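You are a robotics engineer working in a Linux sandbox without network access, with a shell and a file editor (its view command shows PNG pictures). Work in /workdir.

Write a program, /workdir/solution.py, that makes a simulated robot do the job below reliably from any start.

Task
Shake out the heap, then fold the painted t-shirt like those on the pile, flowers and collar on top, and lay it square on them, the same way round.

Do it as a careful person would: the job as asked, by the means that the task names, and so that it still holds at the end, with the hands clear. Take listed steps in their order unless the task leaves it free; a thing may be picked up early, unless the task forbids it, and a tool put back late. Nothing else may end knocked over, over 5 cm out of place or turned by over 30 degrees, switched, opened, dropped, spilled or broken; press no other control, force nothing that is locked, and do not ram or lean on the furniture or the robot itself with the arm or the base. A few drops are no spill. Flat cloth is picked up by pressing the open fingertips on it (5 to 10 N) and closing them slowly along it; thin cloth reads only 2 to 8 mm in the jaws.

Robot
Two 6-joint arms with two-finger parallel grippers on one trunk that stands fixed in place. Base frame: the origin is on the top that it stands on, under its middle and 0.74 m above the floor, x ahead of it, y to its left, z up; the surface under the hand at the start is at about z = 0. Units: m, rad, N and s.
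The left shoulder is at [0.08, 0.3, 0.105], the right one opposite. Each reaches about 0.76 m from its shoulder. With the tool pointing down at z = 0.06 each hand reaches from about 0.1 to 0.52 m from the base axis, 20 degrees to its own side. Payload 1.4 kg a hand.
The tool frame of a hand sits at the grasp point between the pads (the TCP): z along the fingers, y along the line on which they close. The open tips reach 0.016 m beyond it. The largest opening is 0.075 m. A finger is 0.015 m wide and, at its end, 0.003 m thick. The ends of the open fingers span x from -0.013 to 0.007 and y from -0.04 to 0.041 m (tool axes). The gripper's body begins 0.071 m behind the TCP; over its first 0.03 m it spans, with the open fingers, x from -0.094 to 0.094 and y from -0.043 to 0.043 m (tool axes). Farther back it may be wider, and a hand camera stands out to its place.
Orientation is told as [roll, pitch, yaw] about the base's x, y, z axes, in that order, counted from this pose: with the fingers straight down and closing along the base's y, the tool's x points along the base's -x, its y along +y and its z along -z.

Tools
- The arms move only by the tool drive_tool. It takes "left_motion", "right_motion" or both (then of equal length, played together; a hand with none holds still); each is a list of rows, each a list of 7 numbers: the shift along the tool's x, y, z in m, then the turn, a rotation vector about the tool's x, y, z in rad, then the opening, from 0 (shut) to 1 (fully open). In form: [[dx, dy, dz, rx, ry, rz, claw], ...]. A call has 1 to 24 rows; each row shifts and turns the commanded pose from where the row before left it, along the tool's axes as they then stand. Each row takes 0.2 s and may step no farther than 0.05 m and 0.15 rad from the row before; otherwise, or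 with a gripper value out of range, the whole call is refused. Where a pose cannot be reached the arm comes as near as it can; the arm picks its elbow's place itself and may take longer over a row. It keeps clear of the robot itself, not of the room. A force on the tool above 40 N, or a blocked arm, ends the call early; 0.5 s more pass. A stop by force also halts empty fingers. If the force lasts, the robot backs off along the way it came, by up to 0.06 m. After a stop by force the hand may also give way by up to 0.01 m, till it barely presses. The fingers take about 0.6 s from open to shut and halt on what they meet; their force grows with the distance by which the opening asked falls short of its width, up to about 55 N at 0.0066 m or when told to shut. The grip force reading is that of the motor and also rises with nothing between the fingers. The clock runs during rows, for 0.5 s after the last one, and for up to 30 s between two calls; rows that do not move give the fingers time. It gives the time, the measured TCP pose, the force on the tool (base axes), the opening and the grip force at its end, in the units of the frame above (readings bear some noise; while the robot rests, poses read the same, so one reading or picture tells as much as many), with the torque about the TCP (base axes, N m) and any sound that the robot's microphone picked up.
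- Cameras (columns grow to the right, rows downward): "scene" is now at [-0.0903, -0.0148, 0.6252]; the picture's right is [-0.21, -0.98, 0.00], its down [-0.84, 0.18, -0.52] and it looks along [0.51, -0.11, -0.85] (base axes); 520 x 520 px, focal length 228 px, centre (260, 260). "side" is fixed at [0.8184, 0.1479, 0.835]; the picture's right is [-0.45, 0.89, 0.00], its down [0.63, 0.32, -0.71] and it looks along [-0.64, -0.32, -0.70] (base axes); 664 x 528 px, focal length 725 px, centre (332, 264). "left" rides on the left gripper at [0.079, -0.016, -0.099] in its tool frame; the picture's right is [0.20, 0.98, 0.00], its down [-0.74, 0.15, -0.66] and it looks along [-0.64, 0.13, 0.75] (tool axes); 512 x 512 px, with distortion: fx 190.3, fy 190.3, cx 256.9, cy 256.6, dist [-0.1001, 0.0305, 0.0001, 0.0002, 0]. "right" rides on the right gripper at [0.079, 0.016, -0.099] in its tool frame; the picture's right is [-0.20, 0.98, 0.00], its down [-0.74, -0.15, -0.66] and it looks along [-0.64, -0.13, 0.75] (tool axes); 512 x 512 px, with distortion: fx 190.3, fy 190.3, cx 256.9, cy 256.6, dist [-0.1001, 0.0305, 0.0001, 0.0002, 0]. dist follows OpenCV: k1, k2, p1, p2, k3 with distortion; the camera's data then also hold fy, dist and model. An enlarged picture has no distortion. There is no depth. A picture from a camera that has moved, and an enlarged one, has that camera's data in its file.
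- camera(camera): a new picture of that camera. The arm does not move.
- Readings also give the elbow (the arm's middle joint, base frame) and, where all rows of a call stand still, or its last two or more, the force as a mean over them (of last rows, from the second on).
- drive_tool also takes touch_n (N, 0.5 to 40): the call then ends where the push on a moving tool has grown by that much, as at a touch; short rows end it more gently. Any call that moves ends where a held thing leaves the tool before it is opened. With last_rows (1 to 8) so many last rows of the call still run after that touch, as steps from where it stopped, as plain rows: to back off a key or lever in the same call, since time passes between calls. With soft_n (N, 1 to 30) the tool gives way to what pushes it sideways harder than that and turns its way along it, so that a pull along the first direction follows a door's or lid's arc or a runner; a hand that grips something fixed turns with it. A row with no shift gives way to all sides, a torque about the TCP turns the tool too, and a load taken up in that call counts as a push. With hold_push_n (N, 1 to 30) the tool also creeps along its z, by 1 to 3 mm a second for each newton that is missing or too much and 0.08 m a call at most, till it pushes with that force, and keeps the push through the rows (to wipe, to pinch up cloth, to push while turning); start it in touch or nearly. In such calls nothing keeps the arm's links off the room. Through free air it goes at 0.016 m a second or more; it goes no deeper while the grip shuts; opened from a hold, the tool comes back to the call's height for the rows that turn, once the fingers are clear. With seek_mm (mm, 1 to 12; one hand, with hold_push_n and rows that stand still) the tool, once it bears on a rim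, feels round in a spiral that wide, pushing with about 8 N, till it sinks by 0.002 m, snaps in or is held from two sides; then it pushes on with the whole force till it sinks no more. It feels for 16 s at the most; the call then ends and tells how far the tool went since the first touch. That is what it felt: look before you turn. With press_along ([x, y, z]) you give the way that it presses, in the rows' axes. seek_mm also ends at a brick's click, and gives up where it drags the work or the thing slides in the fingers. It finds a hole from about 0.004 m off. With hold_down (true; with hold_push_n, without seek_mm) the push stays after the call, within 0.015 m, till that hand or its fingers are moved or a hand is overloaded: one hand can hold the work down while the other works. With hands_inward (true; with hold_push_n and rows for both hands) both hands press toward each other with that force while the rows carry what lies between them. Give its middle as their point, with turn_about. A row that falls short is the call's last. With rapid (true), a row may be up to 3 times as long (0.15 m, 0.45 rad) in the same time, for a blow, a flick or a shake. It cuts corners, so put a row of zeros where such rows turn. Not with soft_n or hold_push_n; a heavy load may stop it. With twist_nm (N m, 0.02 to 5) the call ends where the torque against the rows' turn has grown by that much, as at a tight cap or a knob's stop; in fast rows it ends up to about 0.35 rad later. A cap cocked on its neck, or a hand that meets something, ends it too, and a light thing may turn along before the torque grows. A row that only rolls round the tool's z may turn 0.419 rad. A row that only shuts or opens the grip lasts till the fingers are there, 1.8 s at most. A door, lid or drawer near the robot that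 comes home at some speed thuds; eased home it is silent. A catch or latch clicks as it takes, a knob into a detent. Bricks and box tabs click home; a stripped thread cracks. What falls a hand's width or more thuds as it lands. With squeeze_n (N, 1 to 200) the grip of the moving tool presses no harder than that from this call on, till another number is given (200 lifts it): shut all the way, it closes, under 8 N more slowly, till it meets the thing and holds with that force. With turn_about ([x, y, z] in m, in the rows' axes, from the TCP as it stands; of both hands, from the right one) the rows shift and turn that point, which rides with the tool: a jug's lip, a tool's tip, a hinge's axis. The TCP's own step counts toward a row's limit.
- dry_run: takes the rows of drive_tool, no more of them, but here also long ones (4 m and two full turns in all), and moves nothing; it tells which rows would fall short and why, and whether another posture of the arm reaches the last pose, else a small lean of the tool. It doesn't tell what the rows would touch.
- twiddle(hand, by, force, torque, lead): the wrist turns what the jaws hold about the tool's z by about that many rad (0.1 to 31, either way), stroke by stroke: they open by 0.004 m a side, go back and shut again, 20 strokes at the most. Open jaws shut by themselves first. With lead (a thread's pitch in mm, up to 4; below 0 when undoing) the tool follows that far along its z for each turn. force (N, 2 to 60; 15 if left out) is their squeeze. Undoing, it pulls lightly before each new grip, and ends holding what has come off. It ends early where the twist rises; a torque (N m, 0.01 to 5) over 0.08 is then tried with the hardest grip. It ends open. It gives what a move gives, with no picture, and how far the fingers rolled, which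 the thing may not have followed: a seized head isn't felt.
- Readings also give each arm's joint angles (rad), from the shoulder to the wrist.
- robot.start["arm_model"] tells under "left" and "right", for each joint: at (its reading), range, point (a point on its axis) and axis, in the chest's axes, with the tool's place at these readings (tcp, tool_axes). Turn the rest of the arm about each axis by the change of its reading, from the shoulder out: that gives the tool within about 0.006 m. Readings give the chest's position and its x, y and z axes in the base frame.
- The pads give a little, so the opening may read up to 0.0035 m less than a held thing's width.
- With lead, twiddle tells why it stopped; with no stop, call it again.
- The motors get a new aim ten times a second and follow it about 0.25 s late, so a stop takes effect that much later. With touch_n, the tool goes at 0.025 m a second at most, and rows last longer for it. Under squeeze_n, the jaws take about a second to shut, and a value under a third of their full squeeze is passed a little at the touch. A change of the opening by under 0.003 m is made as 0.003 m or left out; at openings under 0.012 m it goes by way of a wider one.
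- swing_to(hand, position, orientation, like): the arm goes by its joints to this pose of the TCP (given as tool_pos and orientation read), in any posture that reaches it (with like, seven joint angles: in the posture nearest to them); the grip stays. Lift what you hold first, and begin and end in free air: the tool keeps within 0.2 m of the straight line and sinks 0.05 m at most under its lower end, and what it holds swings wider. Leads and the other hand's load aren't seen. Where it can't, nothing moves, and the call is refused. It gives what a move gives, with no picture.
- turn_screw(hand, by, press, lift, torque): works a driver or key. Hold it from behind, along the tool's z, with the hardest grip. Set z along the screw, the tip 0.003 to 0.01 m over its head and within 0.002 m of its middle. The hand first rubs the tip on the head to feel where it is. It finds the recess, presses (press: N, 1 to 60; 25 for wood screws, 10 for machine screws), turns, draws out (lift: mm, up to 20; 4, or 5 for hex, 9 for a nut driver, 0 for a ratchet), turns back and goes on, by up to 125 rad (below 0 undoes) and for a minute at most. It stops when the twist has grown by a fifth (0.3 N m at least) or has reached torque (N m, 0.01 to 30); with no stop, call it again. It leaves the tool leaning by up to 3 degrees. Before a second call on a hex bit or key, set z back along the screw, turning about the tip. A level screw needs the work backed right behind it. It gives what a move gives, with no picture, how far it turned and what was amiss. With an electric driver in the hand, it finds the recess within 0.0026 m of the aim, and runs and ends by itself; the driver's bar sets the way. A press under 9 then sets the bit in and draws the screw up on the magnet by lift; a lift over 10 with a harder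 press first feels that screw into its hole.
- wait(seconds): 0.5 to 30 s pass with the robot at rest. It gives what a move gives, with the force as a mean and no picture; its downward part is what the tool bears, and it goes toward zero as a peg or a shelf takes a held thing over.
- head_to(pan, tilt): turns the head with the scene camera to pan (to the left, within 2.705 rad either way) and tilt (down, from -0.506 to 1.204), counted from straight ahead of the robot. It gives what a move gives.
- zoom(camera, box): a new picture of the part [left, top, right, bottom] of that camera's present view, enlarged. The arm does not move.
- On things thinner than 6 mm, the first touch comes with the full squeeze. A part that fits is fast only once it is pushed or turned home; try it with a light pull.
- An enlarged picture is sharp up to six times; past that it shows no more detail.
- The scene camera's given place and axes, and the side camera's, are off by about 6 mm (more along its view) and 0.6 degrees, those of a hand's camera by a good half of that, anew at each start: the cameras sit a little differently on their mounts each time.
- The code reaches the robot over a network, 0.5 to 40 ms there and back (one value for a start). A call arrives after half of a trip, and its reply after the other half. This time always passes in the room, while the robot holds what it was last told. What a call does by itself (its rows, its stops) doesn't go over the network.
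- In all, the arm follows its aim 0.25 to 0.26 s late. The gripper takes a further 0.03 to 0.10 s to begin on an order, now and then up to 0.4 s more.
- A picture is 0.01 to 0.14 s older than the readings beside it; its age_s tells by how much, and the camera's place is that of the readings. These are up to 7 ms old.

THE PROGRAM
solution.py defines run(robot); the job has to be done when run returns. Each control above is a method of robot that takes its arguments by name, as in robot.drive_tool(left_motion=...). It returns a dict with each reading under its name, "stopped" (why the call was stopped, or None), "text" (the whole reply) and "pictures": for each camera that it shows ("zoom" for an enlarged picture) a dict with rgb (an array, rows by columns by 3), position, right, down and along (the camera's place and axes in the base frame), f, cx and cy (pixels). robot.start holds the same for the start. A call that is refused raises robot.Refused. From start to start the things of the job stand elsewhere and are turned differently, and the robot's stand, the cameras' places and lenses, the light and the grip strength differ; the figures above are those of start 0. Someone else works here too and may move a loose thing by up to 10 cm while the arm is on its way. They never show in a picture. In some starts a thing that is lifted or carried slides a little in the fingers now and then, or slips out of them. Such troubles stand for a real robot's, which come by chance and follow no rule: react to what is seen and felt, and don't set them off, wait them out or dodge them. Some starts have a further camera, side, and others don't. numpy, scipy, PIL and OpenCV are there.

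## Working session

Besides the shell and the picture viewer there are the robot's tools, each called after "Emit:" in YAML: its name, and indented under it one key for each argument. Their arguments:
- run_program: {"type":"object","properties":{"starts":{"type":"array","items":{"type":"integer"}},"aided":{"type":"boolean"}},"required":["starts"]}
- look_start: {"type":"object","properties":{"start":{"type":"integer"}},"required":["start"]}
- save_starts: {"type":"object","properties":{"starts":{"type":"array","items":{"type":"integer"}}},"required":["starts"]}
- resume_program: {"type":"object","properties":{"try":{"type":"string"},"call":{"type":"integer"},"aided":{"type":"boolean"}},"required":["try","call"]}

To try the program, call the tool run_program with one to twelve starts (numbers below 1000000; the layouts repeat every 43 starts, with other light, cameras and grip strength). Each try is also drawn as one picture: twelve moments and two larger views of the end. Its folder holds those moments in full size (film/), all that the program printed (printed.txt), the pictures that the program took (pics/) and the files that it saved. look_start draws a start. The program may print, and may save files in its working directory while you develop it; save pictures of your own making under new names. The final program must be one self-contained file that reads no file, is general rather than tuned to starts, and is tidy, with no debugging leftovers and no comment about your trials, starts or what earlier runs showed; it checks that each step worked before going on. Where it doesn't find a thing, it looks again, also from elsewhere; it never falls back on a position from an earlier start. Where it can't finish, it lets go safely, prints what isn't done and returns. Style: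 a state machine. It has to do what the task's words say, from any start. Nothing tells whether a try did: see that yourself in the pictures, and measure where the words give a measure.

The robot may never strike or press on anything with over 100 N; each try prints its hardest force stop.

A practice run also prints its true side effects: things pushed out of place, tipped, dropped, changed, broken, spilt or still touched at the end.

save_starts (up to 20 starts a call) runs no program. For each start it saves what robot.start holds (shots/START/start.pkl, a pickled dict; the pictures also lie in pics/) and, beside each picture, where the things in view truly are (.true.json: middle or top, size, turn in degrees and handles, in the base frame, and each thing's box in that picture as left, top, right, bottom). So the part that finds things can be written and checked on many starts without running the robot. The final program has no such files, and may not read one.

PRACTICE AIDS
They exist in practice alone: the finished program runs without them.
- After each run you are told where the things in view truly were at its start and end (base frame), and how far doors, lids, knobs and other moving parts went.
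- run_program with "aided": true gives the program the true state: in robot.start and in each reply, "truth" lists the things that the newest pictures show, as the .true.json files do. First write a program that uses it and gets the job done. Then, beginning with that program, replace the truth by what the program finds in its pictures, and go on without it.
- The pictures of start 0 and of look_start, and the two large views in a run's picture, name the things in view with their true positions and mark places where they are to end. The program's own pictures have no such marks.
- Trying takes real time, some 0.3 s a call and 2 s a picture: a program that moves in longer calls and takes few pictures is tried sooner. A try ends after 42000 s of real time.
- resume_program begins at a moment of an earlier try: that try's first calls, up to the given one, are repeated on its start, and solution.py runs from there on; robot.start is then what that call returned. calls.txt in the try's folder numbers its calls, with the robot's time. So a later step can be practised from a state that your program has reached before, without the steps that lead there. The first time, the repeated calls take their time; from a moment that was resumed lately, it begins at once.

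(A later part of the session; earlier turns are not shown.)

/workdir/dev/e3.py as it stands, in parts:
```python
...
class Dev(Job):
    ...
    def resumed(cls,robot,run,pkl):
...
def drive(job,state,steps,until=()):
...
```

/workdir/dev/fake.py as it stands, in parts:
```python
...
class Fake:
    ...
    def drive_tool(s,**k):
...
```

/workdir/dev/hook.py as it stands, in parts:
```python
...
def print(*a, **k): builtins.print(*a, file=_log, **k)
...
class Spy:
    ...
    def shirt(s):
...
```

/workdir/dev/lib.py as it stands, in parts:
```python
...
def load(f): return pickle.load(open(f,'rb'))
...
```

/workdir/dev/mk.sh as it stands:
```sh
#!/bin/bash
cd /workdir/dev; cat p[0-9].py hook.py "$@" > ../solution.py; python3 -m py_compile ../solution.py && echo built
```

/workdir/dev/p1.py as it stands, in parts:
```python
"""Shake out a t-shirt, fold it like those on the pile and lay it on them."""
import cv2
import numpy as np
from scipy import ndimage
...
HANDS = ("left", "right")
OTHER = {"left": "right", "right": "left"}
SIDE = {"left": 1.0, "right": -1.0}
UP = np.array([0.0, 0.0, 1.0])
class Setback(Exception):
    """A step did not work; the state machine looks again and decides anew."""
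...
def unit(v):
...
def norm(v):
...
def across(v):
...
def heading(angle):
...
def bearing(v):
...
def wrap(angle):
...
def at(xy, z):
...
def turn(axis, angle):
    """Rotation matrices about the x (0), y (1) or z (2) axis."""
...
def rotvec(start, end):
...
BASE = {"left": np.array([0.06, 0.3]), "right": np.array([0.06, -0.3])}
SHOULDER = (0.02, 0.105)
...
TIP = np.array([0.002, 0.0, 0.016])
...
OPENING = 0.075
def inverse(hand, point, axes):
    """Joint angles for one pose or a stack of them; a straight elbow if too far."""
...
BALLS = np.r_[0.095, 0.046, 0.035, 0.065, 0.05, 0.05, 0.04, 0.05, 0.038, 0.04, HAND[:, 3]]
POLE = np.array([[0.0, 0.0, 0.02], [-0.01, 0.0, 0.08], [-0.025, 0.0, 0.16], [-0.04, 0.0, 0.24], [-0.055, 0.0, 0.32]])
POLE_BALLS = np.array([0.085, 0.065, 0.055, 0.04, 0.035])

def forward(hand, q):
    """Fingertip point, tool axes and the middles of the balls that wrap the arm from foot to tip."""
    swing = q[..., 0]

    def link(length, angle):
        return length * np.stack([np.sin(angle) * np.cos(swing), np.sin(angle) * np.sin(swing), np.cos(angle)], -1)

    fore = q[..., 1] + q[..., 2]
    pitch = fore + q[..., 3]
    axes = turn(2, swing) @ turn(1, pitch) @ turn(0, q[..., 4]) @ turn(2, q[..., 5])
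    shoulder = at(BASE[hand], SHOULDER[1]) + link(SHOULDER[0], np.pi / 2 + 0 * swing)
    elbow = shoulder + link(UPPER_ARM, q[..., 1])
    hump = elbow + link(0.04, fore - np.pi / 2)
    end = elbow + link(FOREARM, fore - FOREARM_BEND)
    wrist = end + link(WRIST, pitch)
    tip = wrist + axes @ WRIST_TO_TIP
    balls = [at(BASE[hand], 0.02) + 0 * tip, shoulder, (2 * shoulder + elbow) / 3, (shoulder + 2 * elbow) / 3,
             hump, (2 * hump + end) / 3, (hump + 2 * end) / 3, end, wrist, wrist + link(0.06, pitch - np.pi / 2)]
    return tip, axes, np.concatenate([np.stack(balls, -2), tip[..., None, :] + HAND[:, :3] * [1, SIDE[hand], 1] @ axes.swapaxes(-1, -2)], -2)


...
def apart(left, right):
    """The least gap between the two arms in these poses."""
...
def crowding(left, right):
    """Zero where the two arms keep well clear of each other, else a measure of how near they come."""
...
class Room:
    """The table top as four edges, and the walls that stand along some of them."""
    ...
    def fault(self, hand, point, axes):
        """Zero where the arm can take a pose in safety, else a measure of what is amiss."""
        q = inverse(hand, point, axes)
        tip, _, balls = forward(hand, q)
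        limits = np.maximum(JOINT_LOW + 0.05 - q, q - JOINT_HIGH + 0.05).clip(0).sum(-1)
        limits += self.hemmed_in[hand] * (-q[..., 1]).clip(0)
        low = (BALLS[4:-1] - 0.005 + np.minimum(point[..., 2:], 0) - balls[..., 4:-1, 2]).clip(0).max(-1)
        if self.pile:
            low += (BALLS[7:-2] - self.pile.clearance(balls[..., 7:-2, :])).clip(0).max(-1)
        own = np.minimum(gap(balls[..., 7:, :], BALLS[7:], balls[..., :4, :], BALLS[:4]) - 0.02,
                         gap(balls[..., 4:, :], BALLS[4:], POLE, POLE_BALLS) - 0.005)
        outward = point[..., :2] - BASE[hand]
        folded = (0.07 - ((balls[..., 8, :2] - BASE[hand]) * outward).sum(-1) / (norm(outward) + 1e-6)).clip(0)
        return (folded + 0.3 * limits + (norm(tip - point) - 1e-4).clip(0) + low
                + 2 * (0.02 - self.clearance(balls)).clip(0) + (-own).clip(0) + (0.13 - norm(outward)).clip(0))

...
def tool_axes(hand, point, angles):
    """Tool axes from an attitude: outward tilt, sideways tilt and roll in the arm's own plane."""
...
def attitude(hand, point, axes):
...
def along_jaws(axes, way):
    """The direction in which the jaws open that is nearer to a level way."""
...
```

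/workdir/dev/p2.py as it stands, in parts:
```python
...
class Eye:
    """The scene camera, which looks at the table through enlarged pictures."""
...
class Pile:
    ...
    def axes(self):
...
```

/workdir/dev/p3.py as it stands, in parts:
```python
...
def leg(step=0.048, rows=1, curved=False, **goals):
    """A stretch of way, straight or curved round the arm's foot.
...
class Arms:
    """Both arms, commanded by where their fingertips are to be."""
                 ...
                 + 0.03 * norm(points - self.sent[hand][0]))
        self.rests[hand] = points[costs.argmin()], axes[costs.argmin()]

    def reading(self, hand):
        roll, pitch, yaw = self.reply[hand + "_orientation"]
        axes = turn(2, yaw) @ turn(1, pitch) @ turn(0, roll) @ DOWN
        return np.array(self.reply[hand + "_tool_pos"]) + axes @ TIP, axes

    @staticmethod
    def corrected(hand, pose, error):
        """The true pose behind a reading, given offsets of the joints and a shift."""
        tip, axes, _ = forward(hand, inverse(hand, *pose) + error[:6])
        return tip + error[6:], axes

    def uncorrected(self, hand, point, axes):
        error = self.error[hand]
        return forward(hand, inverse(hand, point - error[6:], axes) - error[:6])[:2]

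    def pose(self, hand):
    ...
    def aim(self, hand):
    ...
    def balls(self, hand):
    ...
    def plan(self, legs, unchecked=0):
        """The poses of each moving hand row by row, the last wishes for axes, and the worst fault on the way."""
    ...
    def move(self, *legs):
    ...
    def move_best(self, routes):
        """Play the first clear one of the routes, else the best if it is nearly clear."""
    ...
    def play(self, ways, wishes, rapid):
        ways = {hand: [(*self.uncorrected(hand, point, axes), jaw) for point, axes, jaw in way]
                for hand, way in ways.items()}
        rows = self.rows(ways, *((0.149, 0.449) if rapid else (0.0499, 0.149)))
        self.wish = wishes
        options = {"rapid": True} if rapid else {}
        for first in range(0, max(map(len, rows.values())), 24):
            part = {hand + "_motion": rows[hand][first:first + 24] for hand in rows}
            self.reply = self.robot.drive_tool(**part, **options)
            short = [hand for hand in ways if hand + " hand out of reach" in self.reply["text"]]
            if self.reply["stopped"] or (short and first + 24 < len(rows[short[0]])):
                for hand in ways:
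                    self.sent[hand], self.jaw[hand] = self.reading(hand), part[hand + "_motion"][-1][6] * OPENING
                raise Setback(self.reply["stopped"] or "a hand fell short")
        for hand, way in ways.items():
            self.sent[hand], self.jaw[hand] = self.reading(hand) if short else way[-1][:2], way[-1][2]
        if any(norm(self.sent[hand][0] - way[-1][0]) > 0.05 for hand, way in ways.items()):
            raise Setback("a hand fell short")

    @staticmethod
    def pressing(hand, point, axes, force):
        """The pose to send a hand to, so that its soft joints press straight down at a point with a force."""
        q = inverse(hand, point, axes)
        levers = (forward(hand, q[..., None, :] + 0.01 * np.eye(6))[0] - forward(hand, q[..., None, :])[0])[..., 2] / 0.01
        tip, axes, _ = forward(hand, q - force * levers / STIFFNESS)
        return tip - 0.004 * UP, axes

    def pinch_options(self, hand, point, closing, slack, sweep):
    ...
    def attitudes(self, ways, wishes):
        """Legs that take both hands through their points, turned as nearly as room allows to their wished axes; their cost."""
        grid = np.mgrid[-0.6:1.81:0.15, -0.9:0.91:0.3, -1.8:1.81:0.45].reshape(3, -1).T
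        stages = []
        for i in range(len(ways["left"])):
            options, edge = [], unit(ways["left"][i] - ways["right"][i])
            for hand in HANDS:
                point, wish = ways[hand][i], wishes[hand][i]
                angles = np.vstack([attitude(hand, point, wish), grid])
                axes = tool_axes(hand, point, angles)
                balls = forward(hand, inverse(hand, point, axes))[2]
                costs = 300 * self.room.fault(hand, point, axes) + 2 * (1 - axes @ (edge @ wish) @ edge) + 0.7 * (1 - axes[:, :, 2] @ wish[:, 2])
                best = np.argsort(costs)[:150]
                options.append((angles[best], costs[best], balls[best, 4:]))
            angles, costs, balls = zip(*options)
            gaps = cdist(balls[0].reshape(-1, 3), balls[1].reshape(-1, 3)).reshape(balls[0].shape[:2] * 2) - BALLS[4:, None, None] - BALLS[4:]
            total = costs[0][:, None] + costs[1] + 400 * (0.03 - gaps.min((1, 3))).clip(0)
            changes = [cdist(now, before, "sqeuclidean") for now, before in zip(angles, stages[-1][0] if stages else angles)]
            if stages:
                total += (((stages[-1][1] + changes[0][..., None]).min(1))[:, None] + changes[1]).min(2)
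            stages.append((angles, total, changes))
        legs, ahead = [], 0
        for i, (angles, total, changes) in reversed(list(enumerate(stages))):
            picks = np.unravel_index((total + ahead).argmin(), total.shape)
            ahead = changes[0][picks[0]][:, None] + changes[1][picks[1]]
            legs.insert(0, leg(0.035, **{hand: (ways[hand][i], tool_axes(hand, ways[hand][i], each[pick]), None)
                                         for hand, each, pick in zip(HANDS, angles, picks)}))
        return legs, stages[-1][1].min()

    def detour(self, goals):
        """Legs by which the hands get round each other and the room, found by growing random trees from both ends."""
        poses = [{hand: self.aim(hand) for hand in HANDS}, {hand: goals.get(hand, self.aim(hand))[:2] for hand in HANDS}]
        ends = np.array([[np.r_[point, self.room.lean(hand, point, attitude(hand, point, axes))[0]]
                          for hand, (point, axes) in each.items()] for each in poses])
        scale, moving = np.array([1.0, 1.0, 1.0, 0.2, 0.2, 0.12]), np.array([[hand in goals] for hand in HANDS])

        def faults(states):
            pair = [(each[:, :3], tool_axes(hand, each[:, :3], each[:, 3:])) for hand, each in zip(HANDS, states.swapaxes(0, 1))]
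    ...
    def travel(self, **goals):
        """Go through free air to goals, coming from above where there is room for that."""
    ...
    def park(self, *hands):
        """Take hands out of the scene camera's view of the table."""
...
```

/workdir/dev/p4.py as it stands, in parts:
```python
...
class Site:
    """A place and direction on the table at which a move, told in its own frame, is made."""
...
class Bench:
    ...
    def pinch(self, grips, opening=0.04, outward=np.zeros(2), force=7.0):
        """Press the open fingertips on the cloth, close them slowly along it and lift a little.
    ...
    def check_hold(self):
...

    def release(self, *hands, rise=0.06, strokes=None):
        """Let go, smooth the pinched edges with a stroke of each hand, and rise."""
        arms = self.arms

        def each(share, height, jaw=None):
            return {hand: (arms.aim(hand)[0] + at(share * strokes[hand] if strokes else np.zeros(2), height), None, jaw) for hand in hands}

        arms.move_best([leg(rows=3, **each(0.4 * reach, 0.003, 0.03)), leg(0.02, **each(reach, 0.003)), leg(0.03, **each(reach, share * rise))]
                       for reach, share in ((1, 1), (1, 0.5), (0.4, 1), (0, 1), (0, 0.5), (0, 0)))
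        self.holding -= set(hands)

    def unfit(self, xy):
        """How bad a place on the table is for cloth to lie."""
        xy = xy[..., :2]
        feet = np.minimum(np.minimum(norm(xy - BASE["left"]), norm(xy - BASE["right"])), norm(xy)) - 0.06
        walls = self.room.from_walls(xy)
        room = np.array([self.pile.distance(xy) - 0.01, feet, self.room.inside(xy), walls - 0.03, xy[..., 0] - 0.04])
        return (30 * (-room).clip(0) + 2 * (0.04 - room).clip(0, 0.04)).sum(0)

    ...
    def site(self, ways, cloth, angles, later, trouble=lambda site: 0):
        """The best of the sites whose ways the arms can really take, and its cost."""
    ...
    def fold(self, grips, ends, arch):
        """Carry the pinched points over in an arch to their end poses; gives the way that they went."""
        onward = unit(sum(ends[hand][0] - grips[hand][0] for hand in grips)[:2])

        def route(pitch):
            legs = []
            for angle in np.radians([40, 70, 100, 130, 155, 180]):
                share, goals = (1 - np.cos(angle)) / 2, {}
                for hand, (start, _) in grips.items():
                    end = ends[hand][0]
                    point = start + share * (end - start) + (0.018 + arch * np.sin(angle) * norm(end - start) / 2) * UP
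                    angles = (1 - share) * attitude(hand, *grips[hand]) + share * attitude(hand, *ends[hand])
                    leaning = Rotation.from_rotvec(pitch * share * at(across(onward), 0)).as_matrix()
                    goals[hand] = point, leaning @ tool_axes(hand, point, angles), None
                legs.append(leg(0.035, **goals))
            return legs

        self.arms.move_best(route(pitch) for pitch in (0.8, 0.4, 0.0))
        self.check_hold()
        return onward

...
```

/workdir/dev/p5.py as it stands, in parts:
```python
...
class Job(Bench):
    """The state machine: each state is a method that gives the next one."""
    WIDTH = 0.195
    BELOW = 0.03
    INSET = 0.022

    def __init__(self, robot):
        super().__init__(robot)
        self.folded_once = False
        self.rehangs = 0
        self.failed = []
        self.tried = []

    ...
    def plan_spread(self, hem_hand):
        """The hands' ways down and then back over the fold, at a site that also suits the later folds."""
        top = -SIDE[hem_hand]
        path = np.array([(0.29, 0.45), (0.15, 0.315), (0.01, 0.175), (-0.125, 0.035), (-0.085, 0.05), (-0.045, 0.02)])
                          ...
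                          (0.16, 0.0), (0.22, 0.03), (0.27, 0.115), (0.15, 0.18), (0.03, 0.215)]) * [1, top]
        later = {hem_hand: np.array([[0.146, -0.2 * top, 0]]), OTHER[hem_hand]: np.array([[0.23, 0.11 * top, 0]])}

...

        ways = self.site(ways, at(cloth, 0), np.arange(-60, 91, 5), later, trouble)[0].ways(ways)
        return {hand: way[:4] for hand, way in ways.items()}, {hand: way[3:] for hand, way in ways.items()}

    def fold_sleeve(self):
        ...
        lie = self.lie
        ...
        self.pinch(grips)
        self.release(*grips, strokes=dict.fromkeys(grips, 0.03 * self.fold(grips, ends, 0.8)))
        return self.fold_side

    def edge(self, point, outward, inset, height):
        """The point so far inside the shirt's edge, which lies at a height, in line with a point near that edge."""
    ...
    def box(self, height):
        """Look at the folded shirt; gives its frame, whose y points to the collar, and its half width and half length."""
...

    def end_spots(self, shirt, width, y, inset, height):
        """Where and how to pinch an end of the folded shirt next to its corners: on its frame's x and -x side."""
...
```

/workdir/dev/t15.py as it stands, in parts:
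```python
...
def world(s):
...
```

```bash
cd /workdir/dev; python3 - <<'E'
from lib import *
out=load('../runs/027_start21/g.pkl')
for i in (5,11,17): print(out[i][1][:330])
E
cat > /tmp/g.py <<'E'
def run(robot):
    eye=Eye(robot);arms=Arms(robot,eye);out=[];h='right'
    p=np.array([0.45,0.35,0.15]);arms.travel(left=(p,tool_axes('left',p,[0.4,0,0]),None))
    def rows(poses):
        last=arms.sent[h];last=(last[0]-last[1]@TIP,last[1]);o=[]
        for p,R in poses:
            p=p-R@TIP;o.append([float(v) for v in (*(last[1].T@(p-last[0])),*rotvec(last[1],R),0.6)]);last=p,R
        return o
    for z in (-0.02,0.0,0.03):
      for roll in (0,1.3,-1.3):
        for x in (0.09,0.12,0.15,0.18):
            poses=[(np.array([0.25,0.05,0.1]),tool_axes(h,np.array([0.25,0.05,0.1]),[0.3,0,roll]))]+[(np.array([x,y,z]),tool_axes(h,np.array([x,y,z]),[0.3,0,roll])) for y in np.arange(0.1,0.25,0.01)]
            t=robot.dry_run(right_motion=rows(poses))['text']
            out.append((poses,t))
    pickle.dump(out,open('g.pkl','wb'))
E
./mk.sh /tmp/g.py
```

```text
right hand would fall short: row 1, 2, 3, 4, 5, 6, 13, 14, 15, 16, 17, 18, 19, 20, 21, 22, 23 (row 1: joint 4 at its end (1 is at the shoulder); short by 0.033 m and 0.07 rad; no clear posture reaches the last pose from here; it does with the tool turned by [0.367, 0.384, 0.035] rad about the base axes)
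right hand would fall short: row 17, 18, 19, 20, 21, 22, 23 (row 17: the arm would meet the robot's body; short by 0.008 m and 0.017 rad; no clear posture reaches the last pose from here)
right hand would fall short: row 12, 13, 14, 15, 16, 17, 18, 19, 20, 21, 22, 23 (row 12: the arm would meet the other arm; short by 0.006 m and 0.017 rad; no clear posture reaches the last pose from here)
built
```

Emit:
run_program:
  starts: [21]

```text
start 21: the program ran to its end; ended at 3 s after 39 calls; force stops 0; side effects: none; picture: runs/028_start21/film.png
truly, at the start (base frame, m): painted t-shirt middle [0.194, 0.111, 0.028], its own corners (two of the hem, then the upper outer ends) [[0.147, 0.065, 0.002], [0.237, 0.048, 0.002], [0.276, 0.061, 0.001], [0.1, 0.112, 0.001]], the middle of its top edge [0.26, 0.188, 0.002], 20% lying open; folded blue t-shirt middle [0.613, 0.212, 0.031], turned -176.0 degrees; folded blue t-shirt middle [0.619, 0.207, 0.01], turned -178.0 degrees
truly, at the end (base frame, m): painted t-shirt middle [0.194, 0.111, 0.028], its own corners (two of the hem, then the upper outer ends) [[0.147, 0.065, 0.002], [0.237, 0.048, 0.002], [0.276, 0.061, 0.001], [0.1, 0.112, 0.001]], the middle of its top edge [0.26, 0.188, 0.002], 20% lying open; folded blue t-shirt middle [0.613, 0.212, 0.031], turned -176.0 degrees; folded blue t-shirt middle [0.619, 0.207, 0.01], turned -178.0 degrees; pink painted ornament middle [0.412, -0.405, 0.56], turned -110.0 degrees
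```

```bash
cd /workdir/dev; cat > t25.py <<'E'
from lib import *
import re
out=load('../runs/028_start21/g.pkl')
room=Room(np.array([[1.,0]]),np.array([2.]),np.array([False]))
pl=np.array([0.45,0.35,0.15]);L=(pl,tool_axes('left',pl,[0.4,0,0]));bl=forward('left',inverse('left',*L))[2]
for poses,t in out:
    m=re.search(r'\(row (\d+): ([^;]*);',t)
    f=np.array([crowding(L,p) for p in poses]);mine=poses[np.argmax(f>0.001)][0][1] if (f>0.001).any() else 0
    if m:
        k=int(m.group(1))-1;p,R=poses[k];b=forward('right',inverse('right',p,R))[2]
        g=norm(b[4:,None]-bl)-BALLS[4:,None]-BALLS;i=np.unravel_index(g.argmin(),g.shape)
        print(p,attitude('right',p,R).round(1),m.group(2)[-16:],'mine',round(mine,2),'gap',g.min().round(3),i[0]+4,i[1])
    else: print(poses[1][0],'free; mine',round(mine,2))
E
python3 t25.py
```

```text
[ 0.09  0.14 -0.02] [0.3 0.  0. ] the robot's body mine 0.13 gap 0.011 11 0
[ 0.12  0.14 -0.02] [ 0.3 -0.  -0. ] the robot's body mine 0.13 gap 0.016 11 0
[ 0.15  0.16 -0.02] [ 0.3  0.  -0. ] the robot's body mine 0.15 gap 0.014 11 0
[ 0.18  0.24 -0.02] [ 0.3  0.  -0. ] rom this posture mine 0.18 gap 0.003 13 0
[ 0.09  0.16 -0.02] [ 0.3 -0.   1.3] the robot's body mine 0.17 gap 0.029 17 0
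[ 0.12  0.19 -0.02] [ 0.3 -0.   1.3] the robot's body mine 0.18 gap 0.014 17 0
[ 0.15  0.1  -0.02] free; mine 0.2
[ 0.18  0.1  -0.02] free; mine 0.21
[ 0.09  0.1  -0.02] [ 0.3  0.  -1.3] the robot's body mine 0.15 gap 0.07 12 0
[ 0.12  0.14 -0.02] [ 0.3 -0.  -1.3] the robot's body mine 0.15 gap 0.026 12 0
[ 0.15  0.16 -0.02] [ 0.3  0.  -1.3] the robot's body mine 0.15 gap 0.008 12 0
[ 0.18  0.19 -0.02] [ 0.3 -0.  -1.3] the robot's body mine 0.15 gap -0.006 12 0
[0.09 0.16 0.  ] [ 0.3 -0.   0. ] the robot's body mine 0.14 gap 0.007 11 0
[0.12 0.16 0.  ] [0.3 0.  0. ] the robot's body mine 0.15 gap 0.013 11 0
[0.15 0.18 0.  ] [ 0.3  0.  -0. ] the robot's body mine 0.16 gap 0.008 9 3
[0.18 0.24 0.  ] [ 0.3  0.  -0. ] rom this posture mine 0.18 gap -0.004 9 3
[0.09 0.16 0.  ] [ 0.3 -0.   1.3] the robot's body mine 0.17 gap 0.032 17 0
[0.12 0.23 0.  ] [ 0.3 -0.   1.3] et the other arm mine 0.19 gap -0.014 17 0
[0.15 0.1  0.  ] free; mine 0.21
[0.18 0.1  0.  ] free; mine 0.23
[0.09 0.1  0.  ] [ 0.3  0.  -1.3] the robot's body mine 0.16 gap 0.077 12 0
[0.12 0.16 0.  ] [ 0.3  0.  -1.3] the robot's body mine 0.16 gap 0.019 12 0
[0.15 0.18 0.  ] [ 0.3  0.  -1.3] et the other arm mine 0.16 gap 0.004 12 0
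[0.18 0.21 0.  ] [ 0.3  0.  -1.3] et the other arm mine 0.17 gap -0.006 12 0
[0.09 0.17 0.03] [ 0.3 -0.  -0. ] the robot's body mine 0.15 gap -0.001 9 3
[0.12 0.17 0.03] [ 0.3 -0.  -0. ] the robot's body mine 0.14 gap -0.005 9 3
[0.15 0.19 0.03] [ 0.3 -0.   0. ] et the other arm mine 0.15 gap -0.016 9 3
[0.18 0.22 0.03] [0.3 0.  0. ] et the other arm mine 0.16 gap -0.017 9 3
[0.09 0.16 0.03] [ 0.3 -0.   1.3] the robot's body mine 0.18 gap 0.039 18 0
[0.12 0.23 0.03] [ 0.3 -0.   1.3] et the other arm mine 0.19 gap -0.012 18 0
[0.15 0.1  0.03] free; mine 0.21
[0.18 0.1  0.03] free; mine 0
[0.09 0.16 0.03] [ 0.3 -0.  -1.3] the robot's body mine 0.17 gap 0.033 17 0
[0.12 0.19 0.03] [ 0.3 -0.  -1.3] et the other arm mine 0.18 gap 0.011 17 0
[0.15 0.18 0.03] [ 0.3  0.  -1.3] et the other arm mine 0.17 gap 0.012 9 3
[0.18 0.21 0.03] [ 0.3  0.  -1.3] et the other arm mine 0.17 gap -0.017 9 3
```

```bash
cd /workdir/dev; cp p5.py old_p5_A.txt; python3 - <<'E'
s=open('p1.py').read()
old=s[s.index("POLE = np.array"):s.index("def forward(")]
s=s.replace(old,'''# The camera's pole and the plates that the arms stand on.
TRUNK = np.array([(0.0, 0.0, 0.02, 0.085), (-0.01, 0.0, 0.08, 0.065), (-0.025, 0.0, 0.16, 0.055), (-0.04, 0.0, 0.24, 0.04),
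                  (-0.055, 0.0, 0.32, 0.035), (0.065, 0.225, 0.0, 0.07), (0.065, -0.225, 0.0, 0.07)])


''')
s=s.replace("POLE, POLE_BALLS","TRUNK[:, :3], TRUNK[:, 3]")
open('p1.py','w').write(s)

s=open('p3.py').read()
old=s[s.index("        for first in range(0, max(map(len, rows.values())), 24):"):s.index("    @staticmethod\n    def pressing(")]
new='''        for first in range(0, max(map(len, rows.values())), 24):
            part = {hand + "_motion": rows[hand][first:first + 24] for hand in rows}
            self.reply = self.robot.drive_tool(**part, **options)
            trouble = self.reply["stopped"] or ("hand out of reach" in self.reply["text"] and "a hand fell short")
            if trouble:
                for hand in ways:
                    self.jaw[hand] = part[hand + "_motion"][-1][6] * OPENING
                    self.settle(hand, not self.reply["stopped"])
                raise Setback(trouble)
        for hand, way in ways.items():
            self.sent[hand], self.jaw[hand] = way[-1][:2], way[-1][2]

    def settle(self, hand, anew):
        """Take the measured pose for the commanded one, as it is after a stop or else once it is sent anew."""
        self.sent[hand] = self.reading(hand)
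        if anew:
            with suppress(self.robot.Refused):
                self.reply = self.robot.swing_to(hand=hand, position=self.reply[hand + "_tool_pos"], like=self.reply[hand + "_joint angles"],
                                                 orientation=self.reply[hand + "_orientation"])

'''
s=s.replace(old,new).replace("self.settle(hand, not self.reply[\"stopped\"])","self.settle(hand, not stopped)").replace('''            trouble = self.reply["stopped"] or (''','''            stopped = self.reply["stopped"]
            trouble = stopped or (''')
open('p3.py','w').write(s)
s=open('p1.py').read()
s=s.replace('import cv2\n','from contextlib import suppress\n\nimport cv2\n',1)
open('p1.py','w').write(s)

s=open('p4.py').read()
old=s[s.index("    def release("):s.index("    def unfit(")]
new='''    def release(self, *hands, rise=0.06, stroke=np.zeros(2)):
        """Let go, smooth the pinched edges with a stroke, and draw the fingers back and up."""
        arms = self.arms

        def each(share, back, jaw=None):
            aims = {hand: arms.aim(hand) for hand in hands}
            return {hand: (point + at(share * stroke, 0.003) + back * unit(0.6 * UP - axes[:, 2]), None, jaw) for hand, (point, axes) in aims.items()}

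        arms.move_best([leg(rows=3, **each(0.4 * reach, 0, 0.03)), leg(0.02, **each(reach, 0)), leg(0.03, **each(reach, share * rise))]
                       for reach, share in ((1, 1), (1, 0.5), (0.4, 1), (0, 1), (0, 0.5), (0, 0)))
        self.holding -= set(hands)

'''
s=s.replace(old,new)
open('p4.py','w').write(s)

s=open('p5.py').read()
s=s.replace("strokes=dict.fromkeys(grips, 0.03 * self.fold(grips, ends, 0.8))","stroke=0.03 * self.fold(grips, ends, 0.8)")
s=s.replace("    BELOW = 0.03\n","    BITE = 0.02\n")
old=s[s.index("        later = {hem_hand: np.array([[0.146"):s.index("        ways = self.site(ways, at(cloth, 0)")]
new='''        ends = [[0.0, 0.21 * top, 0.0], [0.0, -0.225 * top, 0.0]]
        later = {hem_hand: np.array([[0.146, -0.2 * top, 0], *ends]), OTHER[hem_hand]: np.array([[0.23, 0.11 * top, 0], *ends])}

        def trouble(site):
            collar = top * across(heading(site.angle))

            def spots(y):
                return [(site([-side * top * 0.075, y * top, 0]), collar) for side in (1, -1)]

            costs = [self.half_fold(spots(0.19), -0.41 * collar)[2], self.grips_to_carry(spots(-0.03))[1]]
            return 0.3 * sum(max(cost - 2.5, 0) for cost in costs)

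'''
s=s.replace(old,new)
old=s[s.index("    def end_spots("):]
new='''    def end_spots(self, shirt, width, y, height):
        """Where and how to pinch an end of the folded shirt next to its corners: on its frame's x and -x side."""
        outward = np.sign(y) * self.collar
        return [(self.edge(shirt([side * (width - self.INSET), y, 0]), outward, self.BITE, height), outward) for side in (1, -1)]

    def half_fold(self, spots, shift):
        """The poses in which to pinch the shoulders and to put them down so far off, and the worse of their costs."""
        options = []
        for order in (spots, spots[::-1]):
            grips, cost = self.grips(dict(zip(HANDS, order)), 0.4, sweep=0.02)
            ends, more = self.grips({hand: (point + at(shift, 0.01), way) for hand, (point, way) in zip(HANDS, order)}, 0.4, grips)
            options.append((grips, ends, max(cost, more)))
        return min(options, key=lambda option: option[2])

    def fold_half(self):
        """Fold the shoulders down to a little beyond the hem."""
        strip, (width, length) = self.box(0.008)
        grips, ends, cost = self.half_fold(self.end_spots(strip, width, length, 0.006), -2 * (self.pile.size[1] - self.BITE - 0.005) * self.collar)
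        if cost > 10:
            raise Setback("the shoulders are out of reach")
        self.pinch(grips, 0.04, self.collar)
        self.release(*HANDS, stroke=0.03 * self.fold(grips, ends, 0.7))
        self.collar = -self.collar
        return self.stack

    def pile_sides(self):
        """The side of the pile that each hand takes, so that neither has to reach farther than it must."""
        corners = {side: Site(self.pile.middle, self.pile.angle)([0.075 * side, -0.1, 0])[:2] for side in (1, -1)}
        return min(({"left": side, "right": -side} for side in (1, -1)),
                   key=lambda sides: max(norm(corners[side] - BASE[hand]) for hand, side in sides.items()))

    def grips_to_carry(self, spots):
        return self.grips({hand: spots[side < 0] for hand, side in self.pile_sides().items()}, 0.4, sweep=0.025)

    def plan_carry(self, grips, packet, length):
        """Legs that lift the folded shirt by its fold, turn it in the air and draw it onto the pile, and their cost."""
        span = (grips["left"][0] - grips["right"][0])[:2]
        hanging, top = 2 * length - self.BITE, self.pile.HEIGHT
        rising = packet([(0, y - length + self.BITE, z) for y, z in ((0, 0.025), (0.03, 0.1), (0.07, 0.18), (0.08, hanging + 0.05))])
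        laying = Site(self.pile.middle, self.pile.angle)([(0, y, z) for y, z in (
            (length + 0.05, hanging + 0.05), (length - 0.03, hanging + 0.025), (0.0, top + 0.14), (-0.055, top + 0.08), (self.BITE - length, top + 0.03))])
        first, last = wrap(bearing(span) - np.pi / 2), wrap(self.pile.angle - self.pile_sides()["left"] * np.pi / 2)
        shares = np.linspace(0, 1, 5 + int(abs(last - first) / 0.7))[1:-1]
        middles = np.vstack([rising, rising[-1] + shares[:, None] * (laying[0] - rising[-1]), laying])
        turns = (last - first) * np.r_[np.zeros(len(rising)), shares, np.ones(len(laying))]
        ways = {}
        for hand in HANDS:
            points = middles + at(SIDE[hand] * (norm(span) / 2 + 0.003) * across(heading(first + turns)), 0)
            outward = points[:, :2] - BASE[hand]
            over = (norm(outward) - SHOULDER[0] - np.sqrt(0.757 ** 2 - (points[:, 2] - SHOULDER[1]) ** 2)).clip(0)
            ways[hand] = points - at(outward * (over / norm(outward))[:, None], 0)
        return self.arms.attitudes(ways, {hand: turn(2, turns) @ axes for hand, (_, axes) in grips.items()})

    def stack(self):
        """Take the folded shirt by its fold, let it hang, and lay it on the pile."""
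        packet, (width, length) = self.box(0.014)
        grips, cost = self.grips_to_carry(self.end_spots(packet, width, -length, 0.012))
        if cost > 10:
            raise Setback("the fold is out of reach")
        legs, more = self.plan_carry(grips, packet, length)
        print('CARRY', cost, more, self.arms.plan([leg(**{h: (p + 0.025 * UP, R, None) for h, (p, R) in grips.items()}), *legs], 1)[2], [[attitude(h, *l[3][h][:2]).round(1).tolist() for l in legs] for h in HANDS])
        self.pinch(grips, 0.05, -self.collar)
        self.arms.move(*legs[1:-4])
        self.check_hold()
        self.hanging()
        self.arms.move(*self.arms.made_up(legs[-4:-1]))
        self.arms.move(*self.arms.made_up(legs[-1:]))
        self.release(*HANDS, stroke=-0.015 * across(heading(self.pile.angle)))
        return self.inspect

    def hanging(self):
        pass

    def inspect(self):
        self.arms.park()
        return None
'''
s=s.replace(old,new)
open('p5.py','w').write(s)

s=open('p3.py').read()
s=s.replace('''    def detour(self, goals):''','''    def made_up(self, legs):
        """The legs with their goals raised by as much as the hands now sag."""
        sags = {hand: np.clip(self.aim(hand)[0][2] - self.pose(hand)[0][2], -0.01, 0.03) * UP for hand in HANDS}
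        return [(*pace, {hand: (point + sags[hand], *rest) for hand, (point, *rest) in goals.items()}) for *pace, goals in legs]

    def detour(self, goals):''')
open('p3.py','w').write(s)
E
cat > r.py <<'E'
CAMS=('fold_half','stack')
def run(robot):
    job=Dev.resumed(Spy(robot),'021_start21','k002_fold_half')
    drive(job,job.fold_half,3)
E
./mk.sh e3.py r.py; time python3 fr.py 021_start21/k002_fold_half | cut -c1-700
```

```text
built
STATE fold_half call 153 t 0 wall 2
TRUTH [[0.423, -0.141, 0.01], [0.368, -0.19, 0.016], [0.199, 0.101, 0.005], [0.272, 0.114, 0.005]] [0.177, 0.182, 0.002] 0.53 0.044
LOOK fold_half  area 0.081 pile [0.623 0.218] 184
KEEP k001_fold_half 154
BOX [0.296 0.012] 28.0 [0.198 0.423]
PINCH {'left': (array([0.135, 0.147]), array([-0.07, -0.08,  0.83])), 'right': (array([0.28 , 0.202]), array([ 0.49, -0.19, -0.34]))}
  [155 drive_tool wall 0 dt 4.1 t 4.1] L [0.1131, 0.1493, 0.0705] F[1.9, 0.1, 0.8] w 0.04 R [0.2647, 0.1972, 0.0676] F[-5.2, -2.0, -2.7] w 0.04
  [156 drive_tool wall 0 dt 1.7 t 5.8] L [0.1093, 0.1451, 0.016] F[1.9, 0.1, 0.8] w 0.04 R [0.2584, 0.1722, 0.016] F[-5.2, -2.0, -2.7] w 0.04
  [157 drive_tool wall 0 dt 2.3 t 8.1] L [0.1274, 0.1375, 0.016] F[1.9, 0.1, 0.8] w 0.003 R [0.2767, 0.1697, 0.016] F[-5.2, -2.0, -2.7] w 0.003
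  [158 drive_tool wall 0 dt 1.3 t 9.4] L [0.1304, 0.1421, 0.0404] F[1.9, 0.1, 0.8] w 0.003 R [0.2857, 0.1944, 0.0377] F[-5.2, -2.0, -2.7] w 0.003
KEEP k002_cams 
  faults [0.06, 0.075, 0.066] {'left': array([ 0.33, -0.21,  0.03]), 'right': array([ 0.47, -0.15,  0.03])}
SETBACK the arms have no clear way
STATE recover call 160 t 9.4 wall 3
  [161 drive_tool wall 0 dt 1.7 t 11.1] L [0.1293, 0.1396, 0.0834] F[1.9, 0.1, 0.8] w 0.03 R [0.2854, 0.1815, 0.0785] F[-5.2, -2.0, -2.7] w 0.03
STATE judge call 161 t 11.1 wall 3
  [162 drive_tool wall 0 dt 3.7 t 14.8] L [0.356, 0.3231, 0.1724] F[1.9, 0.1, 0.8] w 0.03 R [0.5764, -0.1969, 0.1729] F[-5.2, -2.0, -2.7] w 0.03
TRUTH [[0.423, -0.141, 0.01], [0.368, -0.19, 0.016], [0.199, 0.101, 0.005], [0.272, 0.114, 0.005]] [0.177, 0.182, 0.002] 0.53 0.044
LOOK judge 5.2 area 0.081 pile [0.623 0.218] 184
KEEP k003_judge 163

real	0m3.447s
user	0m3.179s
sys	0m0.426s
```

```bash
cd /workdir/dev; python3 - <<'E'
s=open('p3.py').read()
s=s.replace('''                best = np.argsort(costs)[:150]
''','''                best = np.argsort(costs)[:150] if stages else [0]
''')
s=s.replace('''.reshape(balls[0].shape[:2] * 2)''','''.reshape(balls[0].shape[:2] * 2)''')
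s=s.replace('''        return legs, stages[-1][1].min()''','''        return legs[1:], stages[-1][1].min()''')
s=s.replace('"""Legs that take both hands through their points, turned as nearly as room allows to their wished axes; their cost."""','"""Legs that take both hands on from their first poses, turned as nearly as room allows to the wished axes; their cost."""')
open('p3.py','w').write(s)
s=open('p4.py').read()
old=s[s.index("        def route(pitch):"):s.index("        self.check_hold()\n        return onward")]
new='''        angles = np.radians([0, 40, 70, 100, 130, 155, 180])
        shares, ways, wishes = (1 - np.cos(angles[:, None])) / 2, {}, {}
        for hand, (start, _) in grips.items():
            end = ends[hand][0]
            ways[hand] = start + shares * (end - start) + (0.02 + arch * np.sin(angles[:, None]) * norm(end - start) / 2) * UP
            wishes[hand] = tool_axes(hand, ways[hand], (1 - shares) * attitude(hand, *grips[hand]) + shares * attitude(hand, *ends[hand]))

        def routes():
            for pitch in (0.8, 0.4, 0.0):
                leaning = Rotation.from_rotvec(pitch * shares * at(across(onward), 0)).as_matrix()
                axes = {hand: leaning @ wish for hand, wish in wishes.items()}
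                yield [leg(0.035, **{hand: (way[i], axes[hand][i], None) for hand, way in ways.items()}) for i in range(1, len(angles))]
                if len(grips) == 2:
                    yield self.arms.attitudes(ways, axes)[0]

        self.arms.move_best(routes())
'''
s=s.replace(old,new).replace("for hand in grips)[:2])\n\n        angles","for hand in grips)[:2])\n        angles")
open('p4.py','w').write(s)
s=open('p5.py').read()
s=s.replace("self.arms.move(*legs[1:-4])","self.arms.move(*legs[:-4])")
open('p5.py','w').write(s)
E
./mk.sh e3.py r.py; time python3 fr.py 021_start21/k002_fold_half | cut -c1-700
```

```text
built
STATE fold_half call 153 t 0 wall 2
TRUTH [[0.423, -0.141, 0.01], [0.368, -0.19, 0.016], [0.199, 0.101, 0.005], [0.272, 0.114, 0.005]] [0.177, 0.182, 0.002] 0.53 0.044
LOOK fold_half  area 0.081 pile [0.623 0.218] 184
KEEP k001_fold_half 154
BOX [0.296 0.012] 28.0 [0.198 0.423]
PINCH {'left': (array([0.135, 0.147]), array([-0.07, -0.08,  0.83])), 'right': (array([0.28 , 0.202]), array([ 0.49, -0.19, -0.34]))}
  [155 drive_tool wall 0 dt 4.1 t 4.1] L [0.1131, 0.1493, 0.0705] F[1.9, 0.1, 0.8] w 0.04 R [0.2647, 0.1972, 0.0676] F[-5.2, -2.0, -2.7] w 0.04
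  [156 drive_tool wall 0 dt 1.7 t 5.8] L [0.1093, 0.1451, 0.016] F[1.9, 0.1, 0.8] w 0.04 R [0.2584, 0.1722, 0.016] F[-5.2, -2.0, -2.7] w 0.04
  [157 drive_tool wall 0 dt 2.3 t 8.1] L [0.1274, 0.1375, 0.016] F[1.9, 0.1, 0.8] w 0.003 R [0.2767, 0.1697, 0.016] F[-5.2, -2.0, -2.7] w 0.003
  [158 drive_tool wall 0 dt 1.3 t 9.4] L [0.1304, 0.1421, 0.0404] F[1.9, 0.1, 0.8] w 0.003 R [0.2857, 0.1944, 0.0377] F[-5.2, -2.0, -2.7] w 0.003
KEEP k002_cams 
  [161 drive_tool wall 0 dt 5.3 t 14.7] L [0.316, -0.1984, 0.0613] F[1.9, 0.1, 0.8] w 0.003 R [0.4705, -0.1562, 0.0504] F[-5.2, -2.0, -2.7] w 0.003
  [162 drive_tool wall 0 dt 0.7 t 15.4] L [0.3193, -0.2043, 0.042] F[1.9, 0.1, 0.8] w 0.003 R [0.4734, -0.1617, 0.0307] F[-5.2, -2.0, -2.7] w 0.003
KEEP k003_cams 
  [165 drive_tool wall 0 dt 1.9 t 17.3] L [0.2988, -0.191, 0.0999] F[1.9, 0.1, 0.8] w 0.03 R [0.4695, -0.1996, 0.0804] F[-5.2, -2.0, -2.7] w 0.03
STATE stack call 165 t 17.3 wall 3
  [166 drive_tool wall 0 dt 2.7 t 20.0] L [0.356, 0.3231, 0.1724] F[1.9, 0.1, 0.8] w 0.03 R [0.5764, -0.1969, 0.1729] F[-5.2, -2.0, -2.7] w 0.03
TRUTH [[0.423, -0.141, 0.01], [0.368, -0.19, 0.016], [0.199, 0.101, 0.005], [0.272, 0.114, 0.005]] [0.177, 0.182, 0.002] 0.53 0.044
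LOOK stack  area 0.081 pile [0.623 0.218] 184
KEEP k004_stack 167
BOX [0.293 0.012] 208.0 [0.196 0.419]
CARRY 1.3995057348059112 73.38328127022596 0.07413915220453401 [[[0.0, 0.3, -0.9], [0.6, 0.3, -0.9], [1.0, 0.3, -1.4], [1.2, 0.6, -1.4], [1.4, 0.6, -1.8], [1.6, 0.3, -1.8], [1.8, -0.0, -1.8], [1.8, -0.3, -1.4], [1.2, 0.6, -1.4], [1.4, 0.9, -1.4], [1.4, 0.9, -1.4]], [[0.4, -0.1, -0.3], [0.6, -0.3, -0.0], [1.2, -0.3, -0.0], [1.2, -0.3, 0.0], [1.4, -0.6, -0.0], [1.6, -0.9, -0.0], [1.8, -0.9, -0.0], [1.5, -0.3, 0.0], [1.4, -0.3, 0.0], [1.5, -0.3, 0.4], [1.5, -0.0, 0.9]]]
PINCH {'left': (array([0.277, 0.2  ]), array([-0.06,  0.08, -0.93])), 'right': (array([0.133, 0.145]), array([ 0.4 , -0.12, -0.29]))}
  [168 drive_tool wall 0 dt 4.5 t 24.5] L [0.2683, 0.2176, 0.0732] F[1.9, 0.1, 0.8] w 0.05 R [0.1161, 0.1374, 0.068] F[-5.2, -2.0, -2.7] w 0.05
  [169 drive_tool wall 0 dt 1.7 t 26.2] L [0.2704, 0.2219, 0.016] F[1.9, 0.1, 0.8] w 0.05 R [0.1154, 0.1167, 0.016] F[-5.2, -2.0, -2.7] w 0.05
  [170 drive_tool wall 0 dt 2.3 t 28.5] L [0.282, 0.2009, 0.016] F[1.9, 0.1, 0.8] w 0.003 R [0.1387, 0.1182, 0.016] F[-5.2, -2.0, -2.7] w 0.003
  [171 drive_tool wall 0 dt 1.1 t 29.6] L [0.2788, 0.1963, 0.0432] F[1.9, 0.1, 0.8] w 0.003 R [0.1412, 0.1403, 0.038] F[-5.2, -2.0, -2.7] w 0.003
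KEEP k005_cams 
  faults [0.062] {'left': array([ 0.68, -0.01,  0.45]), 'right': array([ 0.56, -0.05,  0.45])}
SETBACK the arms have no clear way
STATE recover call 173 t 29.6 wall 5
  [174 drive_tool wall 0 dt 1.7 t 31.3] L [0.2809, 0.1975, 0.0861] F[1.9, 0.1, 0.8] w 0.03 R [0.1427, 0.13, 0.0796] F[-5.2, -2.0, -2.7] w 0.03

real	0m5.314s
user	0m4.893s
sys	0m0.567s
```

Emit:
resume_program:
  try: "021_start21"
  call: 153
  aided: true

```text
start 21: the program ran to its end; ended at 271 s after 14 calls; force stops 0; side effects: none; picture: runs/029_start21/film.png
truly, at the start (base frame, m): painted t-shirt middle [0.194, 0.111, 0.028], its own corners (two of the hem, then the upper outer ends) [[0.147, 0.065, 0.002], [0.237, 0.048, 0.002], [0.276, 0.061, 0.001], [0.1, 0.112, 0.001]], the middle of its top edge [0.26, 0.188, 0.002], 20% lying open; folded blue t-shirt middle [0.613, 0.212, 0.031], turned -176.0 degrees; folded blue t-shirt middle [0.619, 0.207, 0.01], turned -178.0 degrees
truly, at the end (base frame, m): painted t-shirt middle [0.375, -0.146, 0.016], its own corners (two of the hem, then the upper outer ends) [[0.428, -0.13, 0.008], [0.374, -0.185, 0.013], [0.379, -0.202, 0.012], [0.415, -0.177, 0.019]], the middle of its top edge [0.388, -0.204, 0.024], 28% lying open; folded blue t-shirt middle [0.617, 0.208, 0.031], turned -176.0 degrees; folded blue t-shirt middle [0.623, 0.204, 0.01], turned -179.0 degrees; teal painted ornament middle [0.522, -0.405, 0.59], turned 180.0 degrees; pink painted ornament middle [0.412, -0.405, 0.56], turned -110.0 degrees
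```

```bash
cd /workdir/dev; R=../runs/029_start21; cut -c1-520 $R/log.txt; python3 z.py 3 400 $R/k002_cams.jpg $R/k003_cams.jpg $R/k004_stack.pkl
```

```text
STATE fold_half call 153 t 0 wall 3
TRUTH [[0.423, -0.141, 0.01], [0.368, -0.19, 0.016], [0.199, 0.101, 0.005], [0.272, 0.114, 0.005]] [0.177, 0.182, 0.002] 0.53 0.044
LOOK fold_half  area 0.081 pile [0.623 0.218] 184
KEEP k001_fold_half 154
BOX [0.297 0.012] 28.0 [0.199 0.423]
PINCH {'left': (array([0.135, 0.147]), array([-0.07, -0.08,  0.83])), 'right': (array([0.282, 0.202]), array([ 0.51, -0.11, -0.18]))}
  [155 drive_tool wall 3 dt 253.5 t 253.5] L [0.1126, 0.1513, 0.0756] F[0.0, -0.1, 2.3] w 0.0389 R [0.2734, 0.2019, 0.0698] F[2.2, 6.4, 0.6] w 0.0392
  [156 drive_tool wall 10 dt 1.7 t 255.2] L [0.1118, 0.1475, 0.0201] F[-1.4, -0.8, 11.7] w 0.0389 R [0.2714, 0.204, 0.027] F[-1.7, -4.2, 9.8] w 0.0392
  [157 drive_tool wall 23 dt 2.4 t 257.6] L [0.127, 0.1424, 0.0204] F[-2.3, 1.2, 12.8] w 0.0044 R [0.2821, 0.2028, 0.0266] F[-2.7, -0.8, 10.7] w 0.0026
  [158 drive_tool wall 13 dt 1.3 t 258.9] L [0.1305, 0.1435, 0.0424] F[-1.2, 2.1, -1.1] w 0.0022 R [0.2824, 0.1941, 0.0369] F[-3.6, -6.8, -1.8] w 0.0026
KEEP k002_cams 
  [161 drive_tool wall 71 dt 6.4 t 265.3] L [0.3149, -0.1957, 0.0691] F[0.3, -0.4, 2.4] w 0.0022 R [0.4715, -0.155, 0.0581] F[3.0, 0.2, 0.8] w 0.0026
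  [162 drive_tool wall 11 dt 0.8 t 266.1] L [0.3174, -0.2019, 0.0476] F[-0.8, 3.8, 0.1] w 0.0022 R [0.4752, -0.161, 0.0382] F[4.0, 0.2, 0.4] w 0.0026
KEEP k003_cams 
  [165 drive_tool wall 18 dt 2.0 t 268.1] L [0.3077, -0.2118, 0.1001] F[1.4, -2.9, 0.5] w 0.03 R [0.4809, -0.2131, 0.0879] F[-3.1, 0.9, -1.4] w 0.0303
STATE stack call 165 t 268.1 wall 160
  [166 drive_tool wall 9 dt 2.7 t 270.8] L [0.3575, 0.3256, 0.1798] F[2.4, 0.2, 2.0] w 0.03 R [0.5755, -0.2014, 0.1692] F[0.9, -1.0, 0.2] w 0.0303
TRUTH [[0.428, -0.13, 0.008], [0.374, -0.185, 0.013], [0.379, -0.202, 0.012], [0.415, -0.177, 0.019]] [0.388, -0.204, 0.024] 0.28 0.067
LOOK stack  area 0.044 pile [0.623 0.218] 184
KEEP k004_stack 167
BOX [ 0.388 -0.141] 212.0 [0.199 0.245]
CARRY 0.5037855650855074 30.072767907345487 0.021576733433838046 [[[0.2, 0.3, -1.8], [0.5, 0.3, -1.8], [0.8, 0.3, -1.8], [1.0, 0.6, -1.8], [1.2, 0.6, -1.8], [1.4, 0.6, -1.8], [1.4, 0.3, -1.8], [1.4, 0.6, -1.8], [1.2, 0.6, -1.8], [1.4, 0.9, -1.8], [1.4, 0.9, -1.8]], [[0.2, 0.3, -0.5], [0.5, 0.6, -0.9], [1.2, 0.9, -1.4], [0.8, 0.6, -0.9], [0.8, -0.0, -0.4], [0.9, -0.3, -0.0], [1.2, -0.6, 0.5], [1.4, -0.6, 0.9], [1.4, -0.3, 0.9], [1.5, -0.3, 0.9], [1.5, 0.3, 0.9]]]
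PINCH {'left': (array([ 0.409, -0.025]), array([-0.02,  0.21, -1.47])), 'right': (array([ 0.27 , -0.095]), array([ 0. , -0. , -0.3]))}
  faults [0.043] {'left': array([ 0.39, -0.01,  0.06]), 'right': array([ 0.25, -0.08,  0.06])}
SETBACK the arms have no clear way
STATE recover call 167 t 270.8 wall 173
```

View /workdir/dev/m.png

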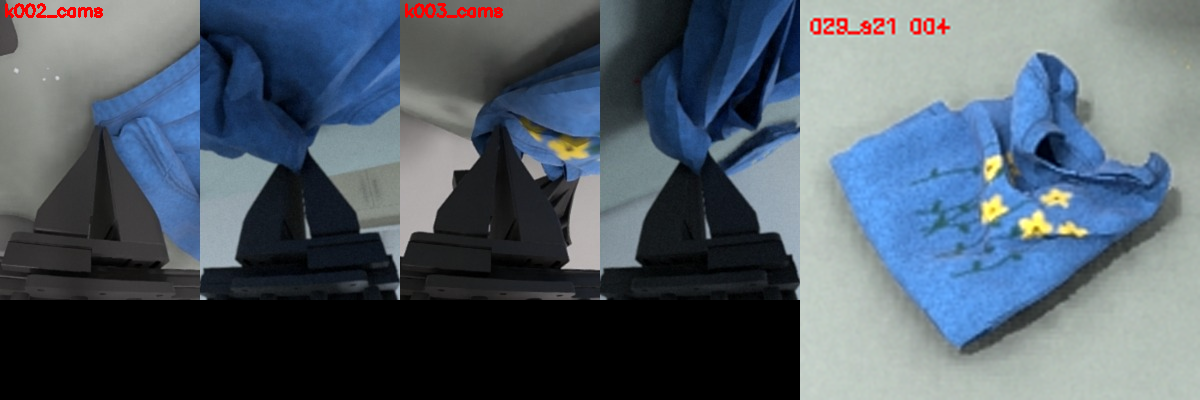

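```bash
cd /workdir/dev; cat > t26.py <<'E'
from t15 import *
j,_=world(21);d=load('../runs/029_start21/k004_stack.pkl');vars(j.arms).update(d['arms']);a=j.arms
G={'left':(np.array([0.409,-0.025,0]),[-0.02,0.21,-1.47]),'right':(np.array([0.27,-0.095,0]),[0,0,-0.3])}
goals={}
for h,(p,an) in G.items():
    R=tool_axes(h,p,an);goals[h]=(p+0.025*along_jaws(R,heading(np.radians(122)))+0.055*UP,R,0.05)
print(apart(goals['left'][:2],goals['right'][:2]),[j.room.fault(h,*goals[h][:2]) for h in HANDS])
for h in HANDS: print(h,a.aim(h)[0],attitude(h,*a.aim(h)),j.room.fault(h,*a.aim(h)))
t=time.time()
try:
    legs=list(a.detour(goals));print(len(legs),a.plan(legs)[2])
except Setback as e: print(e)
print(time.time()-t)
E
python3 t26.py
```

```text
0.031072122487286316 [np.float64(0.0), np.float64(0.0)]
left [0.358 0.33  0.156] [ 0.323  0.001 -0.002] 0.0
right [ 0.584 -0.195  0.161] [ 0.79  -0.002 -0.004] 0.0
the arms have no clear way
1.782844066619873
```

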